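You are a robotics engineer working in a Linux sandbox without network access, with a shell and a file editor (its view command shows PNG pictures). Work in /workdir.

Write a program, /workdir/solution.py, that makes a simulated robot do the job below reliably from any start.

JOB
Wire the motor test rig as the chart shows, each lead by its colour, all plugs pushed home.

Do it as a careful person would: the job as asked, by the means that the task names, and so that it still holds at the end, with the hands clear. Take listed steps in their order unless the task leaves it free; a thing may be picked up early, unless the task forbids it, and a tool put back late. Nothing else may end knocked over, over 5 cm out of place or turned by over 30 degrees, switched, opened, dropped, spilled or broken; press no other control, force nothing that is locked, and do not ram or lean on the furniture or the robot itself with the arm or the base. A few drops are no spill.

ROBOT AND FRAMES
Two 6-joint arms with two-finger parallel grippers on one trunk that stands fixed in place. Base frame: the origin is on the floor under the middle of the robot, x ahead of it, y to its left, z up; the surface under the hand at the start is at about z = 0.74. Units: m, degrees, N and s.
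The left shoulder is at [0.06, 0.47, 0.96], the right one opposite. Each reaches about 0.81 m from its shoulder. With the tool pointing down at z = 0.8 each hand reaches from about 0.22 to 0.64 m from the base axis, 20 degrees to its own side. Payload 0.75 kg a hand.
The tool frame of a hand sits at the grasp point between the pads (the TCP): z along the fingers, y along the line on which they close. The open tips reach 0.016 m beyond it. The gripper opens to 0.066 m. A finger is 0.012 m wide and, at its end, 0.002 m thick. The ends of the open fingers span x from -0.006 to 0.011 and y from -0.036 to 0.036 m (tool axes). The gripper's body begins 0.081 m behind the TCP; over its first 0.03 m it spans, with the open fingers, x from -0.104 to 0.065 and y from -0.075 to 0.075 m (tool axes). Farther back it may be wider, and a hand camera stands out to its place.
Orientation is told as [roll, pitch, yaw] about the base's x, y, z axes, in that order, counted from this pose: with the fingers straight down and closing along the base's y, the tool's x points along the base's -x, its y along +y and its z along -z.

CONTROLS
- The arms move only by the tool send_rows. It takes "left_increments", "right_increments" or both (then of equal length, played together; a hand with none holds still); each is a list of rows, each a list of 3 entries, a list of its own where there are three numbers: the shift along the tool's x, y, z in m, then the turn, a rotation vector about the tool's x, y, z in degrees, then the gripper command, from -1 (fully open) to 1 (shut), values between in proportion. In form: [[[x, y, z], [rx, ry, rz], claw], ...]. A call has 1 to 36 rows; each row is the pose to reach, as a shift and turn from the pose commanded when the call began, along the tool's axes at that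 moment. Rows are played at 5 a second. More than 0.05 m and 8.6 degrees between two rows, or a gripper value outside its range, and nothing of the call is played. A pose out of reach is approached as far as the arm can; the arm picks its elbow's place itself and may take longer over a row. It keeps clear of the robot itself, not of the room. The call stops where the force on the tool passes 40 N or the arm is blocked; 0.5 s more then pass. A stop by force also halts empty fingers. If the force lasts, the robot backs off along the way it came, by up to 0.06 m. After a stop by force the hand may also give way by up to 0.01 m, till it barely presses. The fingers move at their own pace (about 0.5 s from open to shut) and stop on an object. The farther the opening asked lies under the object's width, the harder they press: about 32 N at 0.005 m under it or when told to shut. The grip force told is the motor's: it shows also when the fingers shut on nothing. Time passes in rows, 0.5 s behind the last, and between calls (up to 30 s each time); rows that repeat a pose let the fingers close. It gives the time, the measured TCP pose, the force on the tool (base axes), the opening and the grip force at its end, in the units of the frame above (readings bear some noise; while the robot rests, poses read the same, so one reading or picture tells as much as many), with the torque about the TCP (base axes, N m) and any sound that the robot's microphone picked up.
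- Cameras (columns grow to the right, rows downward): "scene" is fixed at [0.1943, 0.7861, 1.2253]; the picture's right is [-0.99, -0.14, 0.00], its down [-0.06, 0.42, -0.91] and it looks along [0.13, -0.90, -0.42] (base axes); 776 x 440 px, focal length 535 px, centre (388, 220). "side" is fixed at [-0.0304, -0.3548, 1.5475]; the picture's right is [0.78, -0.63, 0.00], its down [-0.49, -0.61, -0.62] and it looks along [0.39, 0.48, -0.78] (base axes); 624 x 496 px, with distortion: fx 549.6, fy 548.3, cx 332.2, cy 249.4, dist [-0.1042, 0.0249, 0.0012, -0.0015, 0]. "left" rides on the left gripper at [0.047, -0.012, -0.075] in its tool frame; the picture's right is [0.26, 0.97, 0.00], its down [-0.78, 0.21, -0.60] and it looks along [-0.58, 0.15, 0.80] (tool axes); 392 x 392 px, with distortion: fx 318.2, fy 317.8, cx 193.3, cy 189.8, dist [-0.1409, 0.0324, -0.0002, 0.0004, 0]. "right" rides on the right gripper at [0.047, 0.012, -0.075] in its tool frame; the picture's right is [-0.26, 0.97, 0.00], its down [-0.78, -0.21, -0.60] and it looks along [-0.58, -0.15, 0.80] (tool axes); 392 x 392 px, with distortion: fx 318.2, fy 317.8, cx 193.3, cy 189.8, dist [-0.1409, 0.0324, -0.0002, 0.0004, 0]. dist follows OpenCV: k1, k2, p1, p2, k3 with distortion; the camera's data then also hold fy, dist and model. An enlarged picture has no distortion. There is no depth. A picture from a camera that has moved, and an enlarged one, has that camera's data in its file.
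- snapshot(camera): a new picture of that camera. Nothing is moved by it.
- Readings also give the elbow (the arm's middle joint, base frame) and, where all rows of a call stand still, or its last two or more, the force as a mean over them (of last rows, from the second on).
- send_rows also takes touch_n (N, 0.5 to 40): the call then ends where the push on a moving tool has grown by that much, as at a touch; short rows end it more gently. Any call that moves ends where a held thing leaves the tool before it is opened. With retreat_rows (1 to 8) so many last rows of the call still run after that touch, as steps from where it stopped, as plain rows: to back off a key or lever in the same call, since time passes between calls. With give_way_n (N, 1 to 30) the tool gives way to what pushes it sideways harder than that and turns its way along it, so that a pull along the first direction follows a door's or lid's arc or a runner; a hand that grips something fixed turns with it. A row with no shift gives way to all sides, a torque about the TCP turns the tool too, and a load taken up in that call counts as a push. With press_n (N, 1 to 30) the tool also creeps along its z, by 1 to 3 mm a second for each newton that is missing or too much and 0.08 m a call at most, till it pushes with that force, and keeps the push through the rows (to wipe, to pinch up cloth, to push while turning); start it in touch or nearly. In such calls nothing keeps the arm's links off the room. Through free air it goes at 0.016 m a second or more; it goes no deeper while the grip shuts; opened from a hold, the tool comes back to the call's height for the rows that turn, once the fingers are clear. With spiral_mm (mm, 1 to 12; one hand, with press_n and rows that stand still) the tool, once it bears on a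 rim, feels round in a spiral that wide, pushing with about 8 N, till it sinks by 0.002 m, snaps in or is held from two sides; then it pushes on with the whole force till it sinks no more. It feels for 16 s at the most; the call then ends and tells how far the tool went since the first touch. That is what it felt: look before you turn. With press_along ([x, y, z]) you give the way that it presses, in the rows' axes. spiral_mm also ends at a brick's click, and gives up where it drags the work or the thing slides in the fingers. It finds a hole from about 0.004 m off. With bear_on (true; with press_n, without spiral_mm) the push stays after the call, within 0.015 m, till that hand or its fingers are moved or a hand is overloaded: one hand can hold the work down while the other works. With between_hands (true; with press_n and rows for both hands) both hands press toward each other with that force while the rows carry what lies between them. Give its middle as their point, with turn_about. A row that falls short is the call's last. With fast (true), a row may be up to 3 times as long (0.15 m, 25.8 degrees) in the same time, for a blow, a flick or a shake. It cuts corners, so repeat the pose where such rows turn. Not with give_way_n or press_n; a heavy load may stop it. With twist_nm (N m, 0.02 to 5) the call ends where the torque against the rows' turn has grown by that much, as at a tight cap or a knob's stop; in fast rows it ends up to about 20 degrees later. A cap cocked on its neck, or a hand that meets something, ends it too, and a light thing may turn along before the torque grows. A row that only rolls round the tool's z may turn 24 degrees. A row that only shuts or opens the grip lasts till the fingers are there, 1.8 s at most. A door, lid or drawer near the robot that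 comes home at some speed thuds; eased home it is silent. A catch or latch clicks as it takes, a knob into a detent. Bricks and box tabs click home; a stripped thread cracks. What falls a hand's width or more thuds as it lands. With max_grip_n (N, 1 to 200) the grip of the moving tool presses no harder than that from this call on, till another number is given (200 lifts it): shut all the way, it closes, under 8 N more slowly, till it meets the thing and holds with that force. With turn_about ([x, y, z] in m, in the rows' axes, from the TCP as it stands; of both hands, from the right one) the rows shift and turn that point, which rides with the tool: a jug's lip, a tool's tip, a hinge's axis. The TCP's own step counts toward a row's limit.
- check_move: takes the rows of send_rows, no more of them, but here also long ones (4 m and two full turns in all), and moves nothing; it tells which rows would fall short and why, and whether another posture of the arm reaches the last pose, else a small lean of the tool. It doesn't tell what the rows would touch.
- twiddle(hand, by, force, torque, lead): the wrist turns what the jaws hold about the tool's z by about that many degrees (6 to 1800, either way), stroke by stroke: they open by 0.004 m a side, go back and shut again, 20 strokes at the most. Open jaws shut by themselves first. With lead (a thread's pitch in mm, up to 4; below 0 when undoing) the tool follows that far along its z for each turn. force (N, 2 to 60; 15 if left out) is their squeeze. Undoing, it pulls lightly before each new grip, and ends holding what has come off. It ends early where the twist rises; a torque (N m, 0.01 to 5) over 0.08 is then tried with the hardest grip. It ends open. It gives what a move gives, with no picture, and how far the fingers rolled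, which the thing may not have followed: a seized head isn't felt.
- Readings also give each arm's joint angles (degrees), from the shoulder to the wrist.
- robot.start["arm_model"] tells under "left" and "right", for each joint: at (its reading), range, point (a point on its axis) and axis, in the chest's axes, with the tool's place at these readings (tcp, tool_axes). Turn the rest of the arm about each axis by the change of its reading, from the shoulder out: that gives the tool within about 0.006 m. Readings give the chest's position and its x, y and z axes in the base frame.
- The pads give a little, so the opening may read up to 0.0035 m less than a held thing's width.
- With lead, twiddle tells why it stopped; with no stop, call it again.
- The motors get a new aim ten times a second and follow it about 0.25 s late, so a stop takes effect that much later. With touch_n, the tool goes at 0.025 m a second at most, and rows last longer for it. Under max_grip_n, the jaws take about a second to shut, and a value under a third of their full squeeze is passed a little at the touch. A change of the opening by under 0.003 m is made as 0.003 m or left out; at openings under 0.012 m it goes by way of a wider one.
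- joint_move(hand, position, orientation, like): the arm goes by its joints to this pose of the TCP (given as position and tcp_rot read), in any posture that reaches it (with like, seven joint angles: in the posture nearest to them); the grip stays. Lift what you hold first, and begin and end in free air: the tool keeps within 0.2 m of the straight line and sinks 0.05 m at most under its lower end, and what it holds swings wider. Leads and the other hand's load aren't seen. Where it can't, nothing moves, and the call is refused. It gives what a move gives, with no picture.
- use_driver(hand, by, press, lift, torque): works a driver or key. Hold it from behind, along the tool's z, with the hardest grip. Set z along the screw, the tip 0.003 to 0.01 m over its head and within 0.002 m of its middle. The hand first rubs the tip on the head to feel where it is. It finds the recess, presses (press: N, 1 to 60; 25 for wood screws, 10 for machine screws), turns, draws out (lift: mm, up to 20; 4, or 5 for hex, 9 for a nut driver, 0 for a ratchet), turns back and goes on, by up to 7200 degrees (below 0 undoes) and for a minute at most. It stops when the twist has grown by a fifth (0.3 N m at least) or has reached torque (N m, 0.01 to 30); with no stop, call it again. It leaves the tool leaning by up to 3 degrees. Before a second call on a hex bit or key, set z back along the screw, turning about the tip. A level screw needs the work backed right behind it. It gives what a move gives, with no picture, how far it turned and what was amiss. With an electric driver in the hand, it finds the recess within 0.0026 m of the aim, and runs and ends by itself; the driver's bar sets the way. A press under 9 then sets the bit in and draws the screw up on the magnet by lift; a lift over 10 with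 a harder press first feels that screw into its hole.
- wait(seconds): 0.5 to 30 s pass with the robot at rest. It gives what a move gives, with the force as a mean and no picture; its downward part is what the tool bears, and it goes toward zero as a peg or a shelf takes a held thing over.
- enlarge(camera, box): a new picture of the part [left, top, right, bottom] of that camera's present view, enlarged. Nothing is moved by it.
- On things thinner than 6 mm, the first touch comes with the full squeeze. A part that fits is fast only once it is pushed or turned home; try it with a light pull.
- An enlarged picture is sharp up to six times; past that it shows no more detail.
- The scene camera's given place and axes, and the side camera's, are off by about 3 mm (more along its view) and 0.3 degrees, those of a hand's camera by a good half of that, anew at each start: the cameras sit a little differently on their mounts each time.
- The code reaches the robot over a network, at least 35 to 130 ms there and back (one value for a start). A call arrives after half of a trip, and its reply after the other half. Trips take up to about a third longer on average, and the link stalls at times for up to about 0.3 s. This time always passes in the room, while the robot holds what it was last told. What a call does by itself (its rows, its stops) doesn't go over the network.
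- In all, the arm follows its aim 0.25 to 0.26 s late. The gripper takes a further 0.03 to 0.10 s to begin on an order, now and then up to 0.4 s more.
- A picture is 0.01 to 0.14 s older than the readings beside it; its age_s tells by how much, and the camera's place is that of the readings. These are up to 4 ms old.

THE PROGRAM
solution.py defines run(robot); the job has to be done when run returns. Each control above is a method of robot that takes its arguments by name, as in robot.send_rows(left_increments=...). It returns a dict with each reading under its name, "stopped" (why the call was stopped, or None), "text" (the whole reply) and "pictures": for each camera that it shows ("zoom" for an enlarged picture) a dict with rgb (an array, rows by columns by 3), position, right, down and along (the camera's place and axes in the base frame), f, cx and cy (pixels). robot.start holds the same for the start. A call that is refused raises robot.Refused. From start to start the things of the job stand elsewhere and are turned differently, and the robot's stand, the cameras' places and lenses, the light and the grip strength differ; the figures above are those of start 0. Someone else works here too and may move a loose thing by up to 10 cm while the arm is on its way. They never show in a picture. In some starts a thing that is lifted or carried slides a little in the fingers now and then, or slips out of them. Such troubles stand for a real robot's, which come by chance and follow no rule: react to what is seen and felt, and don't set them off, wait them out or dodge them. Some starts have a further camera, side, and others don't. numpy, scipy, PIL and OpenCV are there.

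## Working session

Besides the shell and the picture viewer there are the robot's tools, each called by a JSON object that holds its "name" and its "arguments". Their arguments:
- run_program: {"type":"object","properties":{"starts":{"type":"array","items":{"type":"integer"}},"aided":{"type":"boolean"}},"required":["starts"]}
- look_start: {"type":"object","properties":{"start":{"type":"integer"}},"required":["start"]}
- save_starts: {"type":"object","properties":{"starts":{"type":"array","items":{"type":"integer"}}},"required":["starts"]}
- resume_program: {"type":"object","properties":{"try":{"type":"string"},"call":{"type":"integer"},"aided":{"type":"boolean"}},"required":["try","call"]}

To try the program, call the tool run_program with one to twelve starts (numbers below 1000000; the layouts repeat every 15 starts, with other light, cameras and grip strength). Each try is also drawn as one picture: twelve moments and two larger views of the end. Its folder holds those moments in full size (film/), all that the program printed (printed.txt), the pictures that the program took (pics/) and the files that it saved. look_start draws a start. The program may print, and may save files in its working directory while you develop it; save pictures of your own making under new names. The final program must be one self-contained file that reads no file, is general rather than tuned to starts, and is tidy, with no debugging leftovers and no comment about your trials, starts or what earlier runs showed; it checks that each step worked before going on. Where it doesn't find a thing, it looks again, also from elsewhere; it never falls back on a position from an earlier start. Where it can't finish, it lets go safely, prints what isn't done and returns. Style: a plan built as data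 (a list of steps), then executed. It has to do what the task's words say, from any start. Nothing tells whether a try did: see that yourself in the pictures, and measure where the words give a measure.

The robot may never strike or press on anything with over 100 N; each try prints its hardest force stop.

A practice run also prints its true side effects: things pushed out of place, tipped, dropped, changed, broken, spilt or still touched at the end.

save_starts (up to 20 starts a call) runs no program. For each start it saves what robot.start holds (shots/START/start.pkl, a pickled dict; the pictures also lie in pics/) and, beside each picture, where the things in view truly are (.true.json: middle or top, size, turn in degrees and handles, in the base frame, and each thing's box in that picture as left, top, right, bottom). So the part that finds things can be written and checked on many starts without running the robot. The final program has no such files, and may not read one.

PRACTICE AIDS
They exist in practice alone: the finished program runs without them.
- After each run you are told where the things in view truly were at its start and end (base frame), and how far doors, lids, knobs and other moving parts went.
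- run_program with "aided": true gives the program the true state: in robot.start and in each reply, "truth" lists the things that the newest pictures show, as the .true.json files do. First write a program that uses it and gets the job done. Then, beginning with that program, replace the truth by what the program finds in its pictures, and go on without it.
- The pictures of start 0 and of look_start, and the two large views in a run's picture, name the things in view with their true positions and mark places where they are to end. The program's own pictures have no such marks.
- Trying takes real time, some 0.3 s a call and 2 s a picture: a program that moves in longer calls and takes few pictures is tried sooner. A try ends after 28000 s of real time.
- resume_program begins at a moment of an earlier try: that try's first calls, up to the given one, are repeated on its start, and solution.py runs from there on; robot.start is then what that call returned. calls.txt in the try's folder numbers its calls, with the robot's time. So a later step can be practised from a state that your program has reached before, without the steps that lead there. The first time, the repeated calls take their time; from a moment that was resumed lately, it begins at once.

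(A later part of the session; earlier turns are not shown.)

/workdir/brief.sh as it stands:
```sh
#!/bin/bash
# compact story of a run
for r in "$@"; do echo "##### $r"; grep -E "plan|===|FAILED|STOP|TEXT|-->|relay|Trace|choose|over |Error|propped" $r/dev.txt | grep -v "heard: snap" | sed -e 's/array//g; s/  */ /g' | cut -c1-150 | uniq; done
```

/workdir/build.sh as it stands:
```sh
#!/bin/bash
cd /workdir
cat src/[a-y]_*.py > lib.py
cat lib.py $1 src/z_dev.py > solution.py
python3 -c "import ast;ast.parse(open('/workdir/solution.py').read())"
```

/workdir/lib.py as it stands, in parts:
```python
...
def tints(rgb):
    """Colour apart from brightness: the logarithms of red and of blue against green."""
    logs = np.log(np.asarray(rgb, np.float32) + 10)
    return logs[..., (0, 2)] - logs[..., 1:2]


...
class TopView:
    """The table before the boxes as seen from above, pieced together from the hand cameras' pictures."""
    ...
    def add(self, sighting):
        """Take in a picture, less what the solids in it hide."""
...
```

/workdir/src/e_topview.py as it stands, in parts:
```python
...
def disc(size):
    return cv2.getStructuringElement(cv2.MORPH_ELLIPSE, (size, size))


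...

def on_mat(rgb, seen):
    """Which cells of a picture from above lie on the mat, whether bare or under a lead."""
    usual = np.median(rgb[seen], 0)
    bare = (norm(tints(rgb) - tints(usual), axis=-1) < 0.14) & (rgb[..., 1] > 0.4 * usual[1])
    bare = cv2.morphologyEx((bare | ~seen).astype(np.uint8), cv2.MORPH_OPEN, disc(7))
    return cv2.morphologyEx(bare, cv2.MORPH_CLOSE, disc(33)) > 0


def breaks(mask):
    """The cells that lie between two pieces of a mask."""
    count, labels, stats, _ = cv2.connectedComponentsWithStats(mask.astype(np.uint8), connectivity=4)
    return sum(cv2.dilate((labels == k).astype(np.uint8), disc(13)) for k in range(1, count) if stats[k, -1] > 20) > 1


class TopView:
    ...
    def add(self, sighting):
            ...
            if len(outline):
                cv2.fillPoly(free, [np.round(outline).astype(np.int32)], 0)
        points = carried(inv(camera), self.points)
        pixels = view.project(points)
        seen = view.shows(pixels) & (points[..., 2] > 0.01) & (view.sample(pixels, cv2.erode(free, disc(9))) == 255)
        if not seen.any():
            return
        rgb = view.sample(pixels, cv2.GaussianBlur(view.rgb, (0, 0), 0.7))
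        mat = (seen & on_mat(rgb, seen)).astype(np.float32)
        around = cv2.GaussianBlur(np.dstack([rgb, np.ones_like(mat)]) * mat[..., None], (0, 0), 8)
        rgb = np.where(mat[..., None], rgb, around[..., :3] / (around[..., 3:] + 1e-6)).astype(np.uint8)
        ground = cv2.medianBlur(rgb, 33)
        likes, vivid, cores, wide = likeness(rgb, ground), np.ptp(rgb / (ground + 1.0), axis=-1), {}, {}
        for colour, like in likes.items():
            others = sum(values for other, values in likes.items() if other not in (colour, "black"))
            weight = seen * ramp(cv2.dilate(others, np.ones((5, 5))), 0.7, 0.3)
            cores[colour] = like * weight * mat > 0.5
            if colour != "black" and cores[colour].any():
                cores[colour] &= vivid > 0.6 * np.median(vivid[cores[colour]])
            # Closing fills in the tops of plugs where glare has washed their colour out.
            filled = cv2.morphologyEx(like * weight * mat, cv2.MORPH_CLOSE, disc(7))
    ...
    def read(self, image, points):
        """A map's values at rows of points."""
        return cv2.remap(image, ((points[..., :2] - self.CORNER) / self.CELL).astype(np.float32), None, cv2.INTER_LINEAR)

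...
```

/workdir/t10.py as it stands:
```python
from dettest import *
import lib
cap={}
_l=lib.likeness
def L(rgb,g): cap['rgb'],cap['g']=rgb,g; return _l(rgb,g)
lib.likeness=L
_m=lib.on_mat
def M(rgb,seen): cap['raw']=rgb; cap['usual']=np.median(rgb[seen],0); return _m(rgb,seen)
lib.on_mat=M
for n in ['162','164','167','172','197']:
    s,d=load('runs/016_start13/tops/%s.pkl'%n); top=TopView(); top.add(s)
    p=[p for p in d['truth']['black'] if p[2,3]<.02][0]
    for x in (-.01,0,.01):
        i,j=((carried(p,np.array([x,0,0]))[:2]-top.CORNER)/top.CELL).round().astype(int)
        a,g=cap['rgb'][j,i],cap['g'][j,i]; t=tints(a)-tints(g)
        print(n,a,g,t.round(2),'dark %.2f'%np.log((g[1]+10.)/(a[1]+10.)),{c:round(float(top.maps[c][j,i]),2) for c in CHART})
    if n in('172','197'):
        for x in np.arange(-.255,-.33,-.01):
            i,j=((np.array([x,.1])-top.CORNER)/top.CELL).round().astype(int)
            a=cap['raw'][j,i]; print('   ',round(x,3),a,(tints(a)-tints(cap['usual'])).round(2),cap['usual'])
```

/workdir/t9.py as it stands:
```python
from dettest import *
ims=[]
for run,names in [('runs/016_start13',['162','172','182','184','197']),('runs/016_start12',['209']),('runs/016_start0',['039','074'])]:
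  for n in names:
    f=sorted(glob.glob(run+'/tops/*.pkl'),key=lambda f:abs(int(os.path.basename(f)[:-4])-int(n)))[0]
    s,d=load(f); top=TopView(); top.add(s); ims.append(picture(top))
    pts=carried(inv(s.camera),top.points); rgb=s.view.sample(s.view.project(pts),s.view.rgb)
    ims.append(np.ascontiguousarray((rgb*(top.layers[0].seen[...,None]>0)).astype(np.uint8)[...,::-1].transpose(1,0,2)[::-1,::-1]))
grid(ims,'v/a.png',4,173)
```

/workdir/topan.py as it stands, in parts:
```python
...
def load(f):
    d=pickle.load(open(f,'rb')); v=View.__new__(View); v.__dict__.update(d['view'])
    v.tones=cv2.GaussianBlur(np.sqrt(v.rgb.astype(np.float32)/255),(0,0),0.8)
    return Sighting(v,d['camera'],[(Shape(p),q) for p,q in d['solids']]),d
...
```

```bash
cd /workdir && cat >> t10.py <<'E'
s,d=load('runs/016_start13/tops/164.pkl'); top=TopView(); top.add(s)
f=lambda a: cv2.resize(np.ascontiguousarray(a[...,::-1].transpose(1,0,2)[::-1,::-1][:200,170:340]),None,fx=3,fy=3,interpolation=cv2.INTER_NEAREST)
cv2.imwrite('v/a.png',np.hstack([f(cap['raw']),f(cap['rgb']),f(cap['g'])]))
E
python3 t10.py >/dev/null
```

```text
(no output)
```

View /workdir/v/a.png

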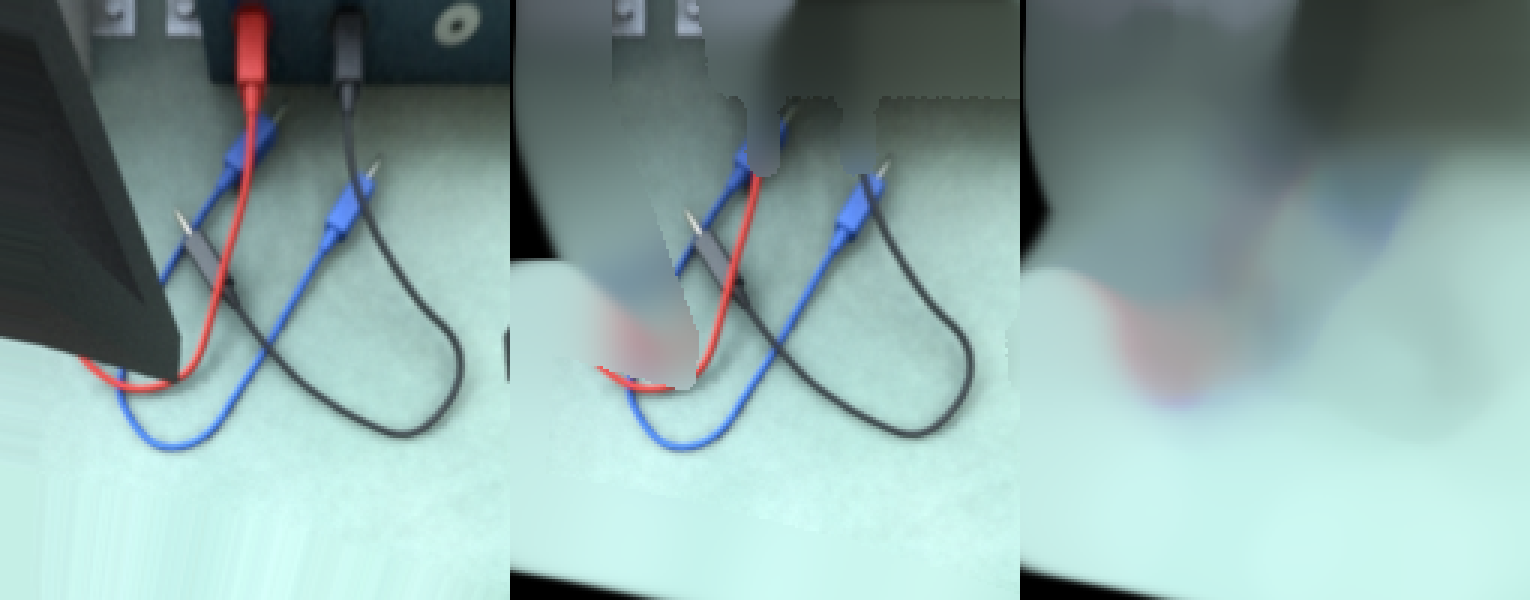

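```bash
cd /workdir && python3 - <<'E'
p='src/e_topview.py'; s=open(p).read()
a=s.index('def on_mat'); b=s.index('def breaks')
s=s[:a]+'''def find_mat(rgb, seen):
    """Which cells of a picture from above lie on the mat, and the colour that the bare mat has in each."""
    usual = np.median(rgb[seen], 0)
    stain = norm(tints(rgb) - tints(usual), axis=-1)
    bare = ((stain < 0.14) & (rgb[..., 1] > 0.4 * usual[1]) | ~seen).astype(np.uint8)
    edge = cv2.dilate(cv2.morphologyEx(1 - bare, cv2.MORPH_OPEN, np.ones((51, 7))), np.ones((151, 7)))
    mat = seen & (cv2.morphologyEx(cv2.morphologyEx(bare, cv2.MORPH_OPEN, disc(7)), cv2.MORPH_CLOSE, disc(33)) > edge)
    plain = (mat & (cv2.dilate(stain, disc(3)) < 0.25))[..., None]
    around = cv2.GaussianBlur((np.dstack([rgb, mat]) * plain).astype(np.float32), (0, 0), 8)
    return mat, cv2.medianBlur(np.where(plain, rgb, around[..., :3] / (around[..., 3:] + 1e-6)).astype(np.uint8), 33)


'''+s[b:]
a=s.index('        mat = (seen & on_mat'); b=s.index('        likes, vivid')
s=s[:a]+'''        mat, ground = find_mat(rgb, seen)
        rgb = np.where(mat[..., None], rgb, ground)
'''+s[b:]
open(p,'w').write(s)
E
./build.sh /dev/null; python3 t9.py
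```

```text
(no output)
```

View /workdir/v/a.png

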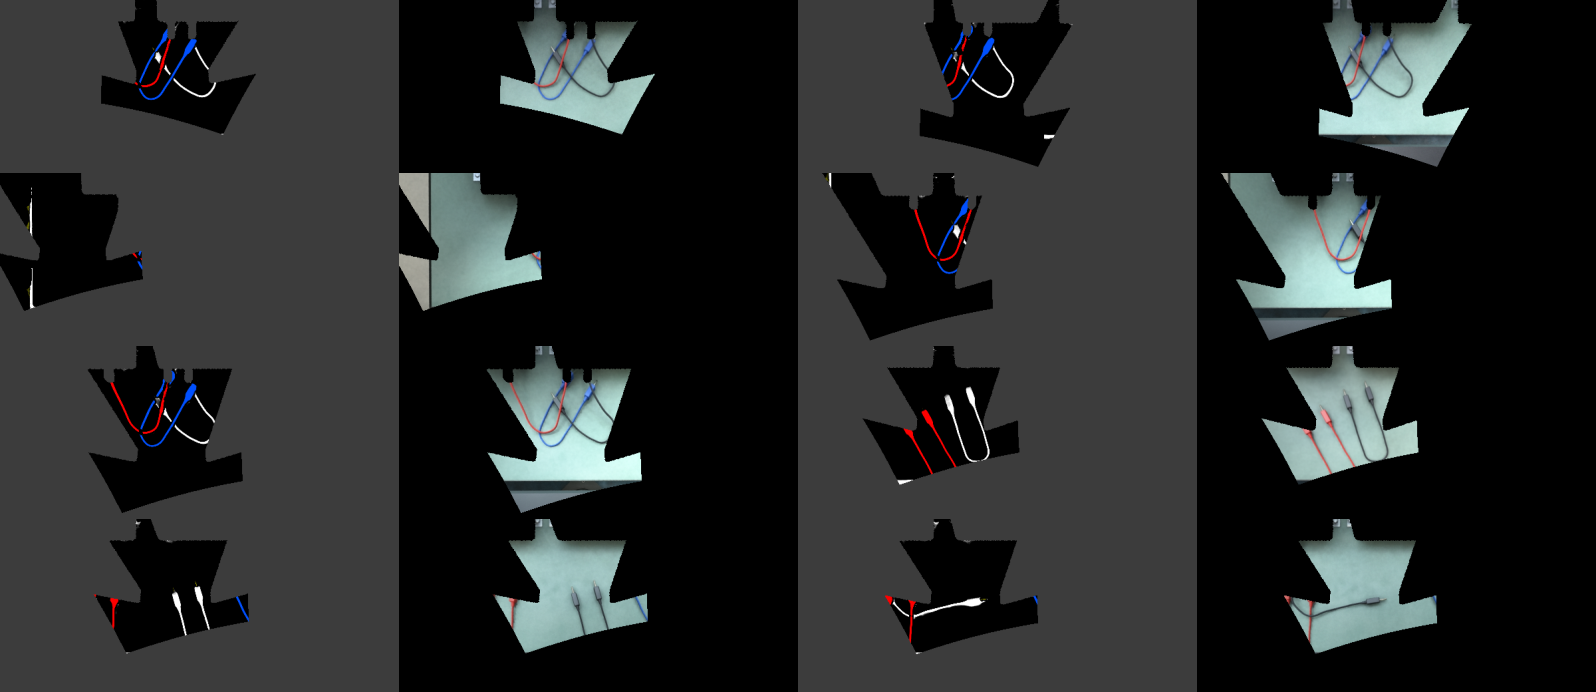

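```bash
cd /workdir && python3 - <<'E'
p='src/e_topview.py'; s=open(p).read()
a=s.index('def find_mat'); b=s.index('    plain = (mat')
s=s[:a]+'''def find_mat(rgb, seen, xs):
    """Which cells of a picture from above lie on the mat, and the colour that the bare mat has in each."""
    usual = np.median(rgb[seen], 0)
    stain = norm(tints(rgb) - tints(usual), axis=-1)
    bare = (stain < 0.14) & (rgb[..., 1] > 0.4 * usual[1]) | ~seen
    edge = xs[(xs < -0.2) & ((~bare).sum(0) > 0.7 * seen.sum(0) + 3)].max(initial=-1)
    bare = cv2.morphologyEx(bare.astype(np.uint8), cv2.MORPH_OPEN, disc(7))
    mat = seen & (xs > edge + 0.004) & (cv2.morphologyEx(bare, cv2.MORPH_CLOSE, disc(33)) > 0)
'''+s[b:]
s=s.replace("find_mat(rgb, seen)\n","find_mat(rgb, seen, self.points[0, :, 0])\n")
open(p,'w').write(s)
E
./build.sh /dev/null; python3 t9.py; (python3 dettest.py runs/016_start13 runs/014_start13 > /tmp/d1.txt &  python3 dettest.py runs/016_start0 runs/016_start12 runs/014_start12 > /tmp/d2.txt; wait); cut -c1-110 /tmp/d1.txt | sed -n '1,9p;18,25p';  cut -c1-110 /tmp/d2.txt | sed -n '1,9p;18,25p'
```

```text
over {('black', 'blue'): 4, ('red', 'black'): 1, ('blue', 'black'): 2}
over {('black', 'blue'): 4, ('red', 'black'): 1, ('blue', 'black'): 2}
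106 172 [0.58781801 0.66725162 0.95175213 1.06194577 1.08943025] yaw err [ 1.  2. 23.]
T 0.49 start13 175 0 black [-90.  90.] [3. 2.] -23
T 0.50 start13 290 5 black [-92.  90.] [0. 2.] 1
T 0.51 start13 186 0 black [-93.  89.] [0. 1.] 2
T 0.56 start13 162 0 blue [-44.  78.] [-9. 10.] 5
T 0.57 start13 197 4 black [-92.  89.] [0. 1.] 1
T 0.58 start13 075 2 black [-137.   38.] [1. 0.] 0
T 0.74 start13 184 4 blue [-35.  68.] [-0. -1.] 1
T 0.79 start13 453 0 black [-107.  103.] [-1.  2.] 1
F 0.64 start13 204 0 black [-152. -105.] [-13.  -8.] -2
F 0.59 start13 486 5 black [-115. -131.] [-10.  11.] 8
F 0.58 start13 667 5 black [-116. -131.] [-10.  11.] 8
F 0.57 start13 702 5 black [-116. -131.] [-10.  11.] 7
F 0.56 start13 390 2 blue [-137.  -60.] [-17. -50.] -4
F 0.55 start13 083 5 yellow [-66. -30.] [ 21. 176.] 65
over {}
over {('blue', 'black'): 2}
over {('blue', 'black'): 2}
148 221 [0.73906741 0.83836186 0.98883603 1.06441085 1.09036957] yaw err [ 1.   2.3 24. ]
T 0.39 start12 039 0 blue [-129.  -37.] [-2. -0.] 24
T 0.45 start12 338 0 blue [-134.  -28.] [-3. -5.] -1
T 0.47 start12 200 2 blue [-81.  -4.] [ 5. -6.] 12
T 0.61 start12 159 5 blue [-29. -63.] [1. 3.] -1
T 0.61 start12 038 0 blue [-137.  -31.] [-10.   5.] -1
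T 0.82 _start0 237 2 yellow [ -97. -228.] [-3. -2.] -1
T 0.84 start12 146 0 black [-69.  60.] [0. 0.] 0
T 0.84 _start0 274 3 yellow [-114. -179.] [-5. -1.] 0
F 0.62 start12 440 0 yellow [-108. -156.] [10. 12.] -3
F 0.62 start12 038 0 red [-158.  197.] [-13.  -7.] -1
F 0.60 start12 211 0 red [-158.  197.] [-14.  -6.] -1
F 0.60 _start0 039 0 red [-147.  192.] [-20.   0.] 1
F 0.55 start12 146 0 red [-135.  149.] [-16.  -8.] 3
```

{"name": "run_program", "arguments": {"starts": [1,6,7,10,11,9], "aided": true}}

```text
start 1: the program ran to its end; ended at 1929 s after 1510 calls; force stops 0; side effects: none; picture: runs/017_start1/film.png
truly, at the start (base frame, m): black test lead middle [0.334, 0.25, 0.743]; black banana plug middle [0.432, 0.256, 0.746], turned -101.0 degrees; black banana plug middle [0.422, 0.205, 0.746], turned -101.0 degrees; red test lead middle [0.318, 0.4, 0.743]; red banana plug middle [0.416, 0.386, 0.746], turned -113.0 degrees; red banana plug middle [0.395, 0.338, 0.746], turned -113.0 degrees; yellow test lead middle [0.242, -0.057, 0.743]; yellow banana plug middle [0.317, 0.007, 0.746], turned -65.0 degrees; yellow banana plug middle [0.339, -0.04, 0.746], turned -65.0 degrees; blue test lead middle [0.252, 0.111, 0.743]; blue banana plug middle [0.344, 0.147, 0.746], turned -84.0 degrees; blue banana plug middle [0.349, 0.095, 0.746], turned -84.0 degrees; wiring chart middle [0.645, 0.065, 0.873], turned -89.0 degrees; blue resistor block middle [0.362, -0.348, 0.765], turned -90.0 degrees; transistor block middle [0.432, -0.348, 0.766], turned -90.0 degrees
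truly, at the end (base frame, m): black test lead middle [0.374, 0.264, 0.763]; black banana plug middle [0.45, 0.367, 0.774], turned -90.0 degrees; black banana plug middle [0.45, 0.164, 0.774], turned -90.0 degrees; red test lead middle [0.361, 0.26, 0.757]; red banana plug middle [0.45, 0.323, 0.774], turned -90.0 degrees; red banana plug middle [0.45, 0.206, 0.774], turned -90.0 degrees; yellow test lead middle [0.368, 0.028, 0.756]; yellow banana plug middle [0.45, 0.116, 0.774], turned -90.0 degrees; yellow banana plug middle [0.45, -0.043, 0.774], turned -90.0 degrees; blue test lead middle [0.38, 0.014, 0.759]; blue banana plug middle [0.45, 0.074, 0.774], turned -90.0 degrees; blue banana plug middle [0.45, -0.087, 0.774], turned -90.0 degrees; capacitor block middle [0.362, -0.4, 0.766], turned -90.0 degrees; blue resistor block middle [0.362, -0.348, 0.765], turned -90.0 degrees; lamp block middle [0.362, -0.452, 0.768], turned -90.0 degrees; block holder middle [0.397, -0.4, 0.748], turned -90.0 degrees

start 6: the program ran to its end; ended at 562 s after 414 calls; force stops 0; side effects: none; picture: runs/017_start6/film.png
truly, at the start (base frame, m): black test lead middle [0.309, 0.064, 0.743]; black banana plug middle [0.393, 0.115, 0.746], turned -74.0 degrees; black banana plug middle [0.408, 0.065, 0.746], turned -74.0 degrees; red test lead middle [0.255, 0.175, 0.743]; red banana plug middle [0.345, 0.214, 0.746], turned -82.0 degrees; red banana plug middle [0.353, 0.162, 0.746], turned -82.0 degrees; yellow test lead middle [0.246, -0.106, 0.743]; yellow banana plug middle [0.343, -0.126, 0.746], turned -117.0 degrees; yellow banana plug middle [0.32, -0.172, 0.746], turned -117.0 degrees; blue test lead middle [0.311, -0.069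, 0.744]; blue banana plug middle [0.387, -0.006, 0.746], turned -66.0 degrees; blue banana plug middle [0.408, -0.053, 0.746], turned -66.0 degrees; wiring chart middle [0.653, 0.001, 0.873], turned -92.0 degrees; blue resistor block middle [0.362, -0.448, 0.765], turned -90.0 degrees
truly, at the end (base frame, m): black test lead middle [0.374, 0.166, 0.764]; black banana plug middle [0.45, 0.267, 0.774], turned -90.0 degrees; red test lead middle [0.361, 0.168, 0.757]; red banana plug middle [0.45, 0.223, 0.774], turned -90.0 degrees; red banana plug middle [0.45, 0.106, 0.774], turned -90.0 degrees; yellow test lead middle [0.365, -0.061, 0.759]; yellow banana plug middle [0.45, -0.143, 0.774], turned -90.0 degrees; blue test lead middle [0.366, -0.107, 0.758]; blue banana plug middle [0.45, -0.026, 0.774], turned -90.0 degrees; blue banana plug middle [0.45, -0.187, 0.774], turned -90.0 degrees; blue resistor block middle [0.362, -0.448, 0.765], turned -90.0 degrees; capacitor block middle [0.362, -0.5, 0.766], turned -90.0 degrees; transistor block middle [0.432, -0.448, 0.766], turned -90.0 degrees; lamp block middle [0.362, -0.552, 0.768], turned -90.0 degrees; block holder middle [0.397, -0.5, 0.748], turned -90.0 degrees; purple resistor block middle [0.432, -0.5, 0.765], turned -90.0 degrees

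start 7: the program ran to its end; ended at 641 s after 455 calls; force stops 0; side effects: none; picture: runs/017_start7/film.png
truly, at the start (base frame, m): black test lead middle [0.327, 0.051, 0.743]; black banana plug middle [0.411, 0.104, 0.746], turned -74.0 degrees; black banana plug middle [0.425, 0.052, 0.746], turned -73.0 degrees; red test lead middle [0.319, 0.209, 0.743]; red banana plug middle [0.417, 0.223, 0.746], turned -98.0 degrees; red banana plug middle [0.41, 0.171, 0.746], turned -98.0 degrees; yellow test lead middle [0.317, -0.251, 0.743]; yellow banana plug middle [0.402, -0.2, 0.746], turned -75.0 degrees; yellow banana plug middle [0.416, -0.25, 0.746], turned -75.0 degrees; blue test lead middle [0.343, 0.013, 0.744]; blue banana plug middle [0.439, -0.016, 0.746], turned -123.0 degrees; blue banana plug middle [0.409, -0.059, 0.746], turned -120.0 degrees; wiring chart middle [0.705, -0.032, 0.873], turned -92.0 degrees; blue resistor block middle [0.412, -0.498, 0.765], turned -90.0 degrees
truly, at the end (base frame, m): black test lead middle [0.427, 0.118, 0.756]; black banana plug middle [0.5, 0.217, 0.774], turned -90.0 degrees; black banana plug middle [0.5, 0.014, 0.774], turned -90.0 degrees; red test lead middle [0.409, 0.114, 0.758]; red banana plug middle [0.5, 0.173, 0.774], turned -90.0 degrees; red banana plug middle [0.5, 0.056, 0.774], turned -90.0 degrees; yellow test lead middle [0.415, -0.112, 0.758]; yellow banana plug middle [0.5, -0.034, 0.774], turned -90.0 degrees; yellow banana plug middle [0.5, -0.193, 0.774], turned -90.0 degrees; blue test lead middle [0.416, -0.15, 0.758]; blue banana plug middle [0.5, -0.076, 0.774], turned -90.0 degrees; blue banana plug middle [0.5, -0.237, 0.774], turned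 -91.0 degrees; blue resistor block middle [0.412, -0.498, 0.765], turned -90.0 degrees; capacitor block middle [0.412, -0.55, 0.766], turned -90.0 degrees; transistor block middle [0.482, -0.498, 0.766], turned -90.0 degrees; lamp block middle [0.412, -0.602, 0.768], turned -90.0 degrees

start 10: the program ran to its end; ended at 1394 s after 876 calls; force stops 1, the hardest at 40 N; side effects: none; picture: runs/017_start10/film.png
truly, at the start (base frame, m): black test lead middle [0.363, -0.048, 0.743]; black banana plug middle [0.422, 0.03, 0.746], turned -52.0 degrees; black banana plug middle [0.454, -0.011, 0.746], turned -52.0 degrees; red test lead middle [0.311, 0.178, 0.743]; red banana plug middle [0.41, 0.175, 0.746], turned -108.0 degrees; red banana plug middle [0.394, 0.125, 0.746], turned -108.0 degrees; yellow test lead middle [0.387, -0.222, 0.744]; yellow banana plug middle [0.485, -0.241, 0.746], turned -114.0 degrees; yellow banana plug middle [0.464, -0.281, 0.746], turned -114.0 degrees; blue test lead middle [0.381, -0.193, 0.745]; blue banana plug middle [0.435, -0.119, 0.746], turned -61.0 degrees; blue banana plug middle [0.486, -0.164, 0.746], turned -62.0 degrees
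truly, at the end (base frame, m): black test lead middle [0.423, 0.116, 0.766]; black banana plug middle [0.5, 0.217, 0.774], turned -90.0 degrees; black banana plug middle [0.5, 0.014, 0.774], turned -90.0 degrees; red test lead middle [0.409, 0.112, 0.759]; red banana plug middle [0.5, 0.173, 0.774], turned -90.0 degrees; red banana plug middle [0.498, 0.056, 0.774], turned -90.0 degrees; yellow test lead middle [0.433, -0.164, 0.752]; yellow banana plug middle [0.486, -0.244, 0.747], turned -150.0 degrees; yellow banana plug middle [0.499, -0.193, 0.774], turned 159.0 degrees; blue test lead middle [0.432, -0.149, 0.756]; blue banana plug middle [0.5, -0.076, 0.774], turned -90.0 degrees; blue banana plug middle [0.5, -0.237, 0.774], turned -90.0 degrees; blue resistor block middle [0.412, -0.498, 0.765], turned -90.0 degrees; capacitor block middle [0.412, -0.55, 0.766], turned -90.0 degrees; transistor block middle [0.482, -0.498, 0.766], turned -90.0 degrees; lamp block middle [0.412, -0.602, 0.768], turned -90.0 degrees
Not done: no yellow plug is home in OUT A.

start 11: the program ran to its end; ended at 1061 s after 851 calls; force stops 0; side effects: none; picture: runs/017_start11/film.png
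truly, at the start (base frame, m): black test lead middle [0.27, 0.046, 0.744]; black banana plug middle [0.373, 0.061, 0.746], turned -92.0 degrees; black banana plug middle [0.355, 0.006, 0.746], turned -96.0 degrees; red test lead middle [0.306, 0.198, 0.743]; red banana plug middle [0.403, 0.218, 0.746], turned -94.0 degrees; red banana plug middle [0.4, 0.166, 0.746], turned -94.0 degrees; yellow test lead middle [0.327, -0.269, 0.743]; yellow banana plug middle [0.419, -0.231, 0.746], turned -83.0 degrees; yellow banana plug middle [0.425, -0.283, 0.746], turned -83.0 degrees; blue test lead middle [0.301, -0.019, 0.743]; blue banana plug middle [0.397, -0.038, 0.746], turned -117.0 degrees; blue banana plug middle [0.375, -0.086, 0.746], turned -118.0 degrees; wiring chart middle [0.66, -0.03, 0.873], turned -91.0 degrees; blue resistor block middle [0.362, -0.548, 0.765], turned -90.0 degrees; transistor block middle [0.432, -0.548, 0.766], turned -90.0 degrees; capacitor block middle [0.362, -0.6, 0.766], turned -90.0 degrees
truly, at the end (base frame, m): black test lead middle [0.373, 0.064, 0.765]; black banana plug middle [0.45, 0.167, 0.774], turned -90.0 degrees; black banana plug middle [0.45, -0.036, 0.774], turned -90.0 degrees; red test lead middle [0.36, 0.071, 0.758]; red banana plug middle [0.45, 0.123, 0.774], turned -90.0 degrees; red banana plug middle [0.45, 0.006, 0.774], turned -90.0 degrees; yellow test lead middle [0.365, -0.163, 0.758]; yellow banana plug middle [0.45, -0.084, 0.774], turned -90.0 degrees; yellow banana plug middle [0.45, -0.243, 0.774], turned -90.0 degrees; blue test lead middle [0.349, -0.289, 0.755]; blue banana plug middle [0.45, -0.287, 0.774], turned -90.0 degrees; blue banana plug middle [0.329, -0.192, 0.752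], turned 8.0 degrees; blue resistor block middle [0.362, -0.548, 0.765], turned -90.0 degrees; capacitor block middle [0.362, -0.6, 0.766], turned -90.0 degrees; transistor block middle [0.432, -0.548, 0.766], turned -90.0 degrees; block holder middle [0.397, -0.6, 0.748], turned -90.0 degrees
Not done: no blue plug is home in OUT B.

start 9: the program ran to its end; ended at 513 s after 377 calls; force stops 0; side effects: none; picture: runs/017_start9/film.png
truly, at the start (base frame, m): black test lead middle [0.32, 0.03, 0.743]; black banana plug middle [0.418, 0.026, 0.746], turned -107.0 degrees; black banana plug middle [0.403, -0.023, 0.746], turned -107.0 degrees; red test lead middle [0.34, 0.114, 0.743]; red banana plug middle [0.439, 0.123, 0.746], turned -100.0 degrees; red banana plug middle [0.43, 0.071, 0.746], turned -100.0 degrees; yellow test lead middle [0.293, -0.252, 0.743]; yellow banana plug middle [0.365, -0.184, 0.746], turned -62.0 degrees; yellow banana plug middle [0.39, -0.23, 0.746], turned -62.0 degrees; blue test lead middle [0.326, -0.114, 0.743]; blue banana plug middle [0.414, -0.069, 0.746], turned -78.0 degrees; blue banana plug middle [0.425, -0.12, 0.746], turned -78.0 degrees; wiring chart middle [0.659, -0.066, 0.873], turned -91.0 degrees; blue resistor block middle [0.362, -0.498, 0.765], turned -90.0 degrees; transistor block middle [0.432, -0.498, 0.766], turned -90.0 degrees
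truly, at the end (base frame, m): black test lead middle [0.375, 0.115, 0.761]; black banana plug middle [0.45, 0.217, 0.774], turned -89.0 degrees; black banana plug middle [0.45, 0.014, 0.774], turned -90.0 degrees; red test lead middle [0.359, 0.115, 0.758]; red banana plug middle [0.45, 0.173, 0.774], turned -90.0 degrees; red banana plug middle [0.45, 0.056, 0.774], turned -90.0 degrees; yellow test lead middle [0.365, -0.121, 0.762]; yellow banana plug middle [0.45, -0.034, 0.774], turned -90.0 degrees; yellow banana plug middle [0.45, -0.193, 0.774], turned -90.0 degrees; blue test lead middle [0.368, -0.148, 0.76]; blue banana plug middle [0.45, -0.076, 0.774], turned -90.0 degrees; blue banana plug middle [0.45, -0.237, 0.774], turned -90.0 degrees; blue resistor block middle [0.362, -0.498, 0.765], turned -90.0 degrees; capacitor block middle [0.362, -0.55, 0.766], turned -90.0 degrees; transistor block middle [0.432, -0.498, 0.766], turned -90.0 degrees; block holder middle [0.397, -0.55, 0.748], turned -90.0 degrees
```

```bash
cd /workdir; cp solution.py v/solution_017.py; ./brief.sh runs/017_start1 | cut -c1-120 | head -130
```

```text
##### runs/017_start1
[ 37 52s] over {}
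[ 37 52s] plan ('red', 'black', 'yellow', 'blue')
[ 37 52s] === connect red ['+12 V', 'IN +']
[ 43 66s] choose [-49.1 248.3] -22 ('3.2 left tilt 10 along -3', [0.0, 0.0], [-19.3, -7.8])
[ 43 66s] choose [-69.1 200. ] -24 ('2.2 left tilt 10 along -3', [-30.0, 0.0], [-30.0, 0.0])
[ 43 66s] --> IN +
[ 77 109s] === connect red ['+12 V']
[ 79 112s] choose [-66.6 221.5] 46 ('4.7 left tilt 20 along -3', [0.0, 0.0], [-2.3, 2.5])
[ 79 112s] --> +12 V
[169 221s] FAILED connect ['red'] the plug does not go into +12 V
[174 233s] === connect red ['+12 V']
[180 241s] choose [-69.4 217.7] 47 ('4.6 left tilt 15 along -3', [-15.0, 0.0], [-15.0, 0.0])
[180 241s] --> +12 V
[261 330s] FAILED connect ['red'] the plug does not go into +12 V
[266 341s] === connect red ['+12 V']
[272 349s] choose [-79.3 205.1] 47 ('6.6 left tilt 20 along -3', [0.0, 0.0], [0.0, 0.0])
[272 349s] --> +12 V
[355 447s] FAILED connect ['red'] the plug does not go into +12 V
[360 457s] === connect black ['0 V', 'IN -']
[372 479s] choose [-32.4 116.6] -11 ('4.6 left tilt 15 along -3', [0.0, 0.0], [-36.9, -7.4])
[372 479s] choose [-60.8 68.4] 169 None
[372 479s] --> 0 V
[375 482s] flat 0.75 propped 0.78 [ 1.5 0.1 -2. ] mm [ 0.4 -1.6 -0.2] deg
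[461 585s] FAILED connect ['black'] the plug does not go into 0 V
[466 595s] === connect black ['0 V', 'IN -']
[472 604s] choose [-69.1 119.3] -25 ('5.2 left tilt 15 along -3', [0.0, 0.0], [-0.8, -0.4])
[472 604s] choose [-62.1 83.1] -12 ('2.4 left tilt 20 along -3', [-15.0, 0.0], [-27.0, -0.0])
[472 604s] --> 0 V
[475 608s] flat 0.78 propped 0.81 [ 0.9 0.6 -0. ] mm [5. 5.5 1.6] deg
[478 611s] flat 0.79 propped 0.94 [ 1. 0.4 -0.9] mm [ 0.9 -1.7 0.1] deg
[483 619s] STOP stopped in row 5 (left hand): the held thing left the tool; the commanded pose is now the measured one
[483 619s] FAILED connect ['black'] the plug slipped out of the fingers
[483 619s] === connect black ['0 V', 'IN -']
[491 631s] choose [-57.5 129.8] -19 ('1.5 left tilt 10 along -3', [-15.0, 0.0], [-15.0, -0.0])
[491 631s] choose [-62.5 82.9] -9 ('4.1 left tilt 20 along -3', [-15.0, 0.0], [-27.0, 0.0])
[491 631s] --> 0 V
[494 636s] flat 0.78 propped 0.83 [ 2.6 0.5 -2.6] mm [2.3 4.2 0.3] deg
[578 730s] FAILED connect ['black'] the plug does not go into 0 V
[583 739s] === connect black ['0 V', 'IN -']
[585 742s] choose [-70.4 135. ] -36 ('0.6 left tilt 15 along 2', [-30.0, 0.0], [-30.0, 0.0])
[585 742s] choose [-65.4 95.8] -23 ('5.1 left tilt 15 along -3', [0.0, 0.0], [-4.3, -1.8])
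[585 742s] --> IN -
[588 747s] flat 0.80 propped 0.96 [ 1.2 0. -2.2] mm [ 2.6 -1.9 0.2] deg
[591 751s] flat 0.75 propped 0.89 [-0.4 0. -1.5] mm [-0.8 0.6 -0.4] deg
[616 786s] === connect yellow ['OUT A', 'M 1']
[624 800s] choose [-147.8 -133.7] 26 ('7.5 left tilt 30 along -3', [0.0, 0.0], [0.0, 0.0])
[624 800s] choose [-125.8 -181.4] 23 ('10.0 right tilt 30 along -3', [0.0, 0.0], [0.0, 0.0])
[624 800s] --> OUT A
[657 845s] === connect yellow ['M 1']
[667 867s] choose [-123.8 -167.1] -64 ('0.3 right tilt 10 along -3', [-15.0, 0.0], [-27.0, 0.0])
[667 867s] --> M 1
[704 920s] === connect blue ['OUT B', 'M 2']
[711 933s] choose [-121.9 7.7] 5 ('0.5 left tilt 25 along -3', [-30.0, -15.0], [-30.0, -15.0])
[711 933s] choose [-116.5 -45.2] 6 ('-26.4 right tilt 30 along -8', [-15.0, 0.0], [-15.0, 0.0])
[711 933s] --> OUT B
[743 982s] === connect blue ['M 2']
[759 1006s] choose [-29. -61.5] 28 ('-3.8 right tilt 40 along -3', [-30.0, 0.0], [-42.8, 6.8])
[759 1006s] --> M 2
[857 1119s] === connect red ['+12 V']
[863 1128s] choose [-200.3 197.2] 95 ('1.4 left tilt 25 along -3', [-15.0, 0.0], [-39.0, 0.0])
[863 1128s] --> +12 V
[929 1208s] === connect black ['0 V']
[931 1211s] choose [-35.6 128.3] 17 ('5.5 left tilt 15 along -3', [0.0, 0.0], [-33.0, 9.9])
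[931 1211s] --> 0 V
[1003 1292s] FAILED connect ['black'] the plug does not go into 0 V
[1008 1302s] === connect black ['0 V']
[1010 1305s] choose [-68. 130.2] 16 ('5.5 left tilt 15 along -3', [0.0, 0.0], [-1.9, 0.5])
[1010 1305s] --> 0 V
[1016 1312s] flat 0.75 propped 0.90 [-1.2 -0. 1.3] mm [-0.6 4.8 0.2] deg
[1105 1424s] FAILED connect ['black'] the plug does not go into 0 V
[1110 1434s] === connect black ['0 V']
[1112 1437s] choose [-68.8 130.4] 15 ('3.2 left tilt 10 along -3', [-15.0, 0.0], [-15.0, -0.0])
[1112 1437s] --> 0 V
[1205 1547s] FAILED connect ['black'] the plug does not go into 0 V
[1210 1557s] === connect black ['0 V']
[1212 1560s] choose [-83.5 128.9] 15 ('2.0 left tilt 15 along -3', [-30.0, 0.0], [-30.0, 0.0])
[1212 1560s] --> 0 V
[1219 1569s] flat 0.80 propped 0.97 [-0.8 0.1 0.4] mm [-6.2 4. 0.3] deg
[1222 1571s] flat 0.79 propped 0.95 [-0.3 -0.2 0.3] mm [-6. 0. -0.] deg
[1299 1661s] FAILED connect ['black'] the plug does not go into 0 V
[1304 1672s] === connect black ['0 V']
[1310 1680s] choose [-113.8 126.3] 22 ('4.7 left tilt 15 along -3', [0.0, 0.0], [0.0, 0.0])
[1310 1680s] --> 0 V
[1313 1684s] flat 0.62 propped 0.99 [-0.2 -0.1 -0.4] mm [-11.5 -1.5 -1.4] deg
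[1316 1687s] flat 0.45 propped 0.98 [-0.2 -0.2 -0.1] mm [-11.5 0.4 0.1] deg
[1393 1779s] FAILED connect ['black'] the plug does not go into 0 V
[1398 1790s] === connect black ['0 V']
[1404 1798s] choose [-112.4 126.8] 22 ('1.8 left tilt 15 along 2', [-15.0, 0.0], [-15.0, 0.0])
[1404 1798s] --> 0 V
[1407 1802s] flat 0.57 propped 0.98 [ 0.4 -0.3 -0.4] mm [-11.7 -1.4 -1.3] deg
[1412 1808s] flat 0.48 propped 0.96 [-0.8 -0. -0.1] mm [-11.5 0.8 0.1] deg
[1415 1811s] flat 0.61 propped 0.97 [-0.3 0.2 -0. ] mm [-11.2 0. -0. ] deg
```

```bash
cd /workdir && awk '/^\[ 79/,/^\[130/' runs/017_start1/dev.txt | grep -v "cand" | sed -e 's/  */ /g' | cut -c1-170 | head -90
```

```text
[ 79 112s] fit 079_038_box 0.93 of 171 
[ 79 112s] choose [-66.6 221.5] 46 ('4.7 left tilt 20 along -3', [0.0, 0.0], [-2.3, 2.5])
[ 79 112s] --> +12 V
[ 80 117s] go left [-84.9 202.2 77.1] miss [ 4.2 -3.1 1.8] mm [-0.5 -0.7 0.3] deg [ 32. 15. 125. -30. 43. 101.] [-1.3 1.4 1.3]
[ 81 117s] fit 081_039_box 1.00 of 26 
[ 82 117s] fit 082_040_box 0.00 of 0 
[ 82 117s] fit 082_041_plug 1.00 of 111 [67 17 27]/[67 17 27]
[ 82 117s] lying 1.00 tint 0.95 [ 0. 1.2 -1.4] mm [ 0. 0. -0.2] deg z 4.6 TRUE[ 7 -2 -2] -0
[ 83 120s] go left [-75.9 212.9 40. ] miss [-3.8 1.4 -1.7] mm [ 0.4 0.4 -0.2] deg [ 29. 21. 124. -35. 36. 105.] [-2.5 1. 1.2]
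[ 84 121s] go left [-75.9 212.9 40. ] miss [0.5 1. 0.1] mm [-0. 0.4 0.2] deg [ 30. 21. 125. -36. 36. 106.] [0.4 0.3 2.1]
[ 85 121s] fit 085_042_box 0.00 of 0 
[ 86 121s] fit 086_043_box 0.00 of 0 
[ 86 121s] fit 086_044_plug 0.99 of 138 [85 18 33]/[87 18 33]
[ 86 121s] lying 0.99 tint 0.96 [ 0.2 -0.1 0.3] mm [ 0. 0. -0.1] deg z 5.0 TRUE[ 7 -2 -2] -0
[ 87 123s] go left [-70.5 218.2 19.7] miss [-0.1 0.1 -1.2] mm [ 0.1 -0.3 0. ] deg [ 28. 25. 124. -37. 33. 107.] [-1.1 0.7 1.6]
[ 88 124s] width 0.0111
[ 89 126s] go left [-71.9 217.3 49.7] miss [-1.8 -1.5 0.3] mm [ 0. -0. -0.6] deg [ 28. 20. 124. -33. 37. 102.] [ 1.7 -0.2 -1.5]
[ 90 126s] fit 090_045_box 0.00 of 0 
[ 90 126s] fit 090_046_plug 0.95 of 105 [48 19 33]/[49 19 37]
[ 90 126s] held 0.95 [-0.2 0.2 0. ] mm [ 0.1 -2. 0.3] deg TRUE[ 7 -1 -1] -0
[ 91 131s] go left [-61.9 183.3 48.9] miss [-0.6 -1.8 0.5] mm [-0. -0.1 -0. ] deg [ 26. 18. 127. -22. 22. 46.] [-1.3 0.5 1.1]
[ 92 131s] fit 092_047_box 0.98 of 52 
[ 93 131s] fit 093_048_box 0.70 of 47 
[ 93 131s] fit 093_049_plug 0.95 of 107 [46 18 38]/[48 19 40]
[ 93 131s] held 0.95 [ 0.1 0.1 -0.1] mm [ 0.1 -0.1 0.3] deg TRUE[ 9 -2 -2] -0
[ 93 131s] tip [-24.8 1.3 -0.6] mm [ 0.1 -0.1 0.2] deg True True
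[ 94 133s] go left [-49. 183.3 49. ] miss [ 1.2 0.4 -1.2] mm [-0. -0. -0.2] deg [ 26. 19. 125. -20. 23. 43.] [-2.9 0.4 0.2]
[ 95 133s] fit 095_050_box 0.96 of 50 
[ 96 133s] fit 096_051_box 0.71 of 45 
[ 96 133s] fit 096_052_plug 0.94 of 108 [46 18 37]/[48 20 40]
[ 96 133s] held 0.94 [ 0.2 0. -0.2] mm [ 0.1 -0.2 -0.1] deg TRUE[ 9 -3 -2] -0
[ 96 133s] tip [-14. -0.3 0.9] mm [ 0.1 -0.2 0.1] deg True True
[ 97 135s] go left [-40.2 183.3 49.2] miss [ 1. -0.1 1.1] mm [ 0.1 -0. -0.1] deg [ 25. 21. 123. -18. 23. 40.] [-2.6 1. 1.2]
[ 98 135s] fit 098_053_box 1.00 of 52 
[ 99 135s] fit 099_054_box 0.89 of 46 
[ 99 135s] fit 099_055_plug 0.90 of 107 [46 16 34]/[48 20 39]
[ 99 135s] held 0.90 [ 0.3 -0. -0.3] mm [ 0.1 -0.2 -0.2] deg TRUE[ 9 -2 -2] -1
[ 99 135s] tip [-4.6 -0. -1.5] mm [-0. -0.2 -0.1] deg True True
[100 136s] go left [-34.4 183.3 49.5] miss [ 0.6 -0. 0.9] mm [-0.2 -0.3 0.1] deg [ 24. 21. 121. -16. 25. 38.] [-2.2 0. 0.9]
[101 138s] press 3 [ 2.9 0.2 -0.3] mm [ 0.1 0.3 -0.2] deg [-5.3 -0.2 -1.4] 0.0109 False
[102 139s] press 6 [ 3.4 0.1 -0.6] mm [ 0.2 0.3 -0.2] deg [-7.5 -0.1 -3.3] 0.0109 False
[103 140s] press 10 [5.7 0.2 0.3] mm [ 0.3 -0.1 -0.4] deg [-7.3 -0.3 -4.4] 0.0109 False
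[104 142s] press 14 [7.5 0.1 0.2] mm [ 0.2 0. -0.3] deg [-12.4 0.2 -2.7] 0.0109 False
[105 143s] press 18 [10.1 -0.2 0.5] mm [ 0.1 -0. -0.3] deg [-19.3 -0.9 -0.7] 0.0109 False
[106 145s] press 22 [10.3 -0.4 0.3] mm [ 0.1 0.3 -0.4] deg [-26.8 0. 0.1] 0.0109 False
[107 146s] press 25 [10.6 -0.7 0.3] mm [ 0.2 0.2 -0.6] deg [-28.2 2.1 0.5] 0.0109 False
[108 147s] press 28 [10.9 -0.5 0.2] mm [ 0.2 0.2 -0.5] deg [-31.3 0.6 0.4] 0.0109 False
[109 148s] press 31 [12.6 -0.5 -0. ] mm [ 0.1 0.2 -0.5] deg [-33.1 2.8 -0.6] 0.0109 False
[110 151s] press 15.5 [13.1 -0.1 0.1] mm [ 0. 0.3 -0.2] deg [-20.4 2.2 1.2] 0.0109 False
[111 153s] press 0.5 [12.8 0.1 -0.1] mm [ 0.2 0.3 -0.2] deg [-5.5 1.3 1.6] 0.0109 False
[112 156s] go left [-62.4 183.3 49.5] miss [-2.7 0.2 -1.8] mm [-0.2 0.4 0.3] deg [ 26. 18. 127. -20. 23. 44.] [ 2.6 -0.2 -1.4]
[113 156s] fit 113_056_box 1.00 of 53 
[114 156s] fit 114_057_box 0.71 of 48 
[114 156s] fit 114_058_plug 0.93 of 105 [50 17 31]/[51 18 36]
[114 156s] held 0.93 [-1.7 0. -0.7] mm [-0.1 2.9 -0.4] deg TRUE[10 -2 -2] -0
[114 156s] tip [-24.7 -0.7 -0.2] mm [ 0.2 2.5 -0.8] deg True True
[115 158s] go left [-48.5 183.2 49.9] miss [ 1. -0.2 0.7] mm [-0.2 -0.4 -0. ] deg [ 26. 19. 126. -26. 21. 50.] [-2. 1.2 1.2]
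[116 158s] fit 116_059_box 1.00 of 49 
[117 158s] fit 117_060_box 0.74 of 46 
[117 158s] fit 117_061_plug 0.91 of 108 [51 15 32]/[51 18 39]
[117 158s] held 0.91 [-0. 0. 0.1] mm [-0. -0. -0.] deg TRUE[10 -2 -2] -1
[117 158s] tip [-14.1 0.5 -1.1] mm [0.2 0.3 0. ] deg True True
[118 160s] go left [-39.5 183.2 49.9] miss [ 1. -0.9 0.7] mm [ 0.2 -0.2 -0.3] deg [ 25. 20. 124. -24. 21. 47.] [-3.2 0.5 0.9]
[119 160s] fit 119_062_box 0.91 of 55 
[120 160s] fit 120_063_box 0.93 of 42 
[120 160s] fit 120_064_plug 0.93 of 108 [51 16 33]/[51 18 39]
[120 160s] held 0.93 [ 0. -0. -0.] mm [-0.1 -0. -0.2] deg TRUE[10 -3 -2] -0
[120 160s] tip [-5. 0.7 -0.8] mm [-0.2 0.1 0.1] deg True True
[121 162s] go left [-33.5 183.2 49.9] miss [-0.8 0.3 -0. ] mm [ 0.3 0.1 -0. ] deg [ 25. 21. 123. -23. 22. 46.] [-2.4 1.2 0.4]
[122 163s] press 3 [ 3.2 -0.3 -0.1] mm [ 0.2 -0.2 -0.1] deg [-5. -0.4 -0.6] 0.0109 False
[123 164s] press 6 [ 3.6 -0.3 -0.6] mm [ 0.4 -0.2 -0.2] deg [-7.8 -0.9 -1.4] 0.0109 False
[124 166s] press 10 [ 3.9 -0.4 -0.8] mm [ 0.5 -0.1 -0.2] deg [-11.4 1.3 -3.4] 0.0109 False
[125 167s] press 5.0 [ 5.2 -0. -0.5] mm [ 0.2 -0.1 -0.2] deg [-4.4 -0.5 -3.4] 0.0109 False
[126 168s] press 0.5 [ 5.5 0. -0.5] mm [ 0.2 -0.2 -0.4] deg [-1.3 -1.2 -1.6] 0.0109 False
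[127 171s] go left [-61.5 183.2 49.9] miss [-1.1 -0.6 -1.2] mm [-0.5 0.4 0.3] deg [ 27. 18. 129. -30. 20. 55.] [ 2.8 -1.2 -0.6]
[128 171s] fit 128_065_box 1.00 of 49 
[129 171s] fit 129_066_box 0.75 of 44 
[129 171s] fit 129_067_plug 0.96 of 108 [51 16 37]/[51 18 39]
[129 171s] held 0.96 [-0.1 0. -0. ] mm [-0. 0.7 0.1] deg TRUE[10 -3 -2] -1
[129 171s] tip [-24.8 0.6 0.9] mm [ 0.5 0.3 -0.3] deg True True
[130 172s] go left [-48.6 183.2 49.9] miss [0.4 0.7 0.3] mm [ 0.4 -0. -0.1] deg [ 26. 19. 127. -28. 20. 52.] [-2.8 1.4 0.4]
```

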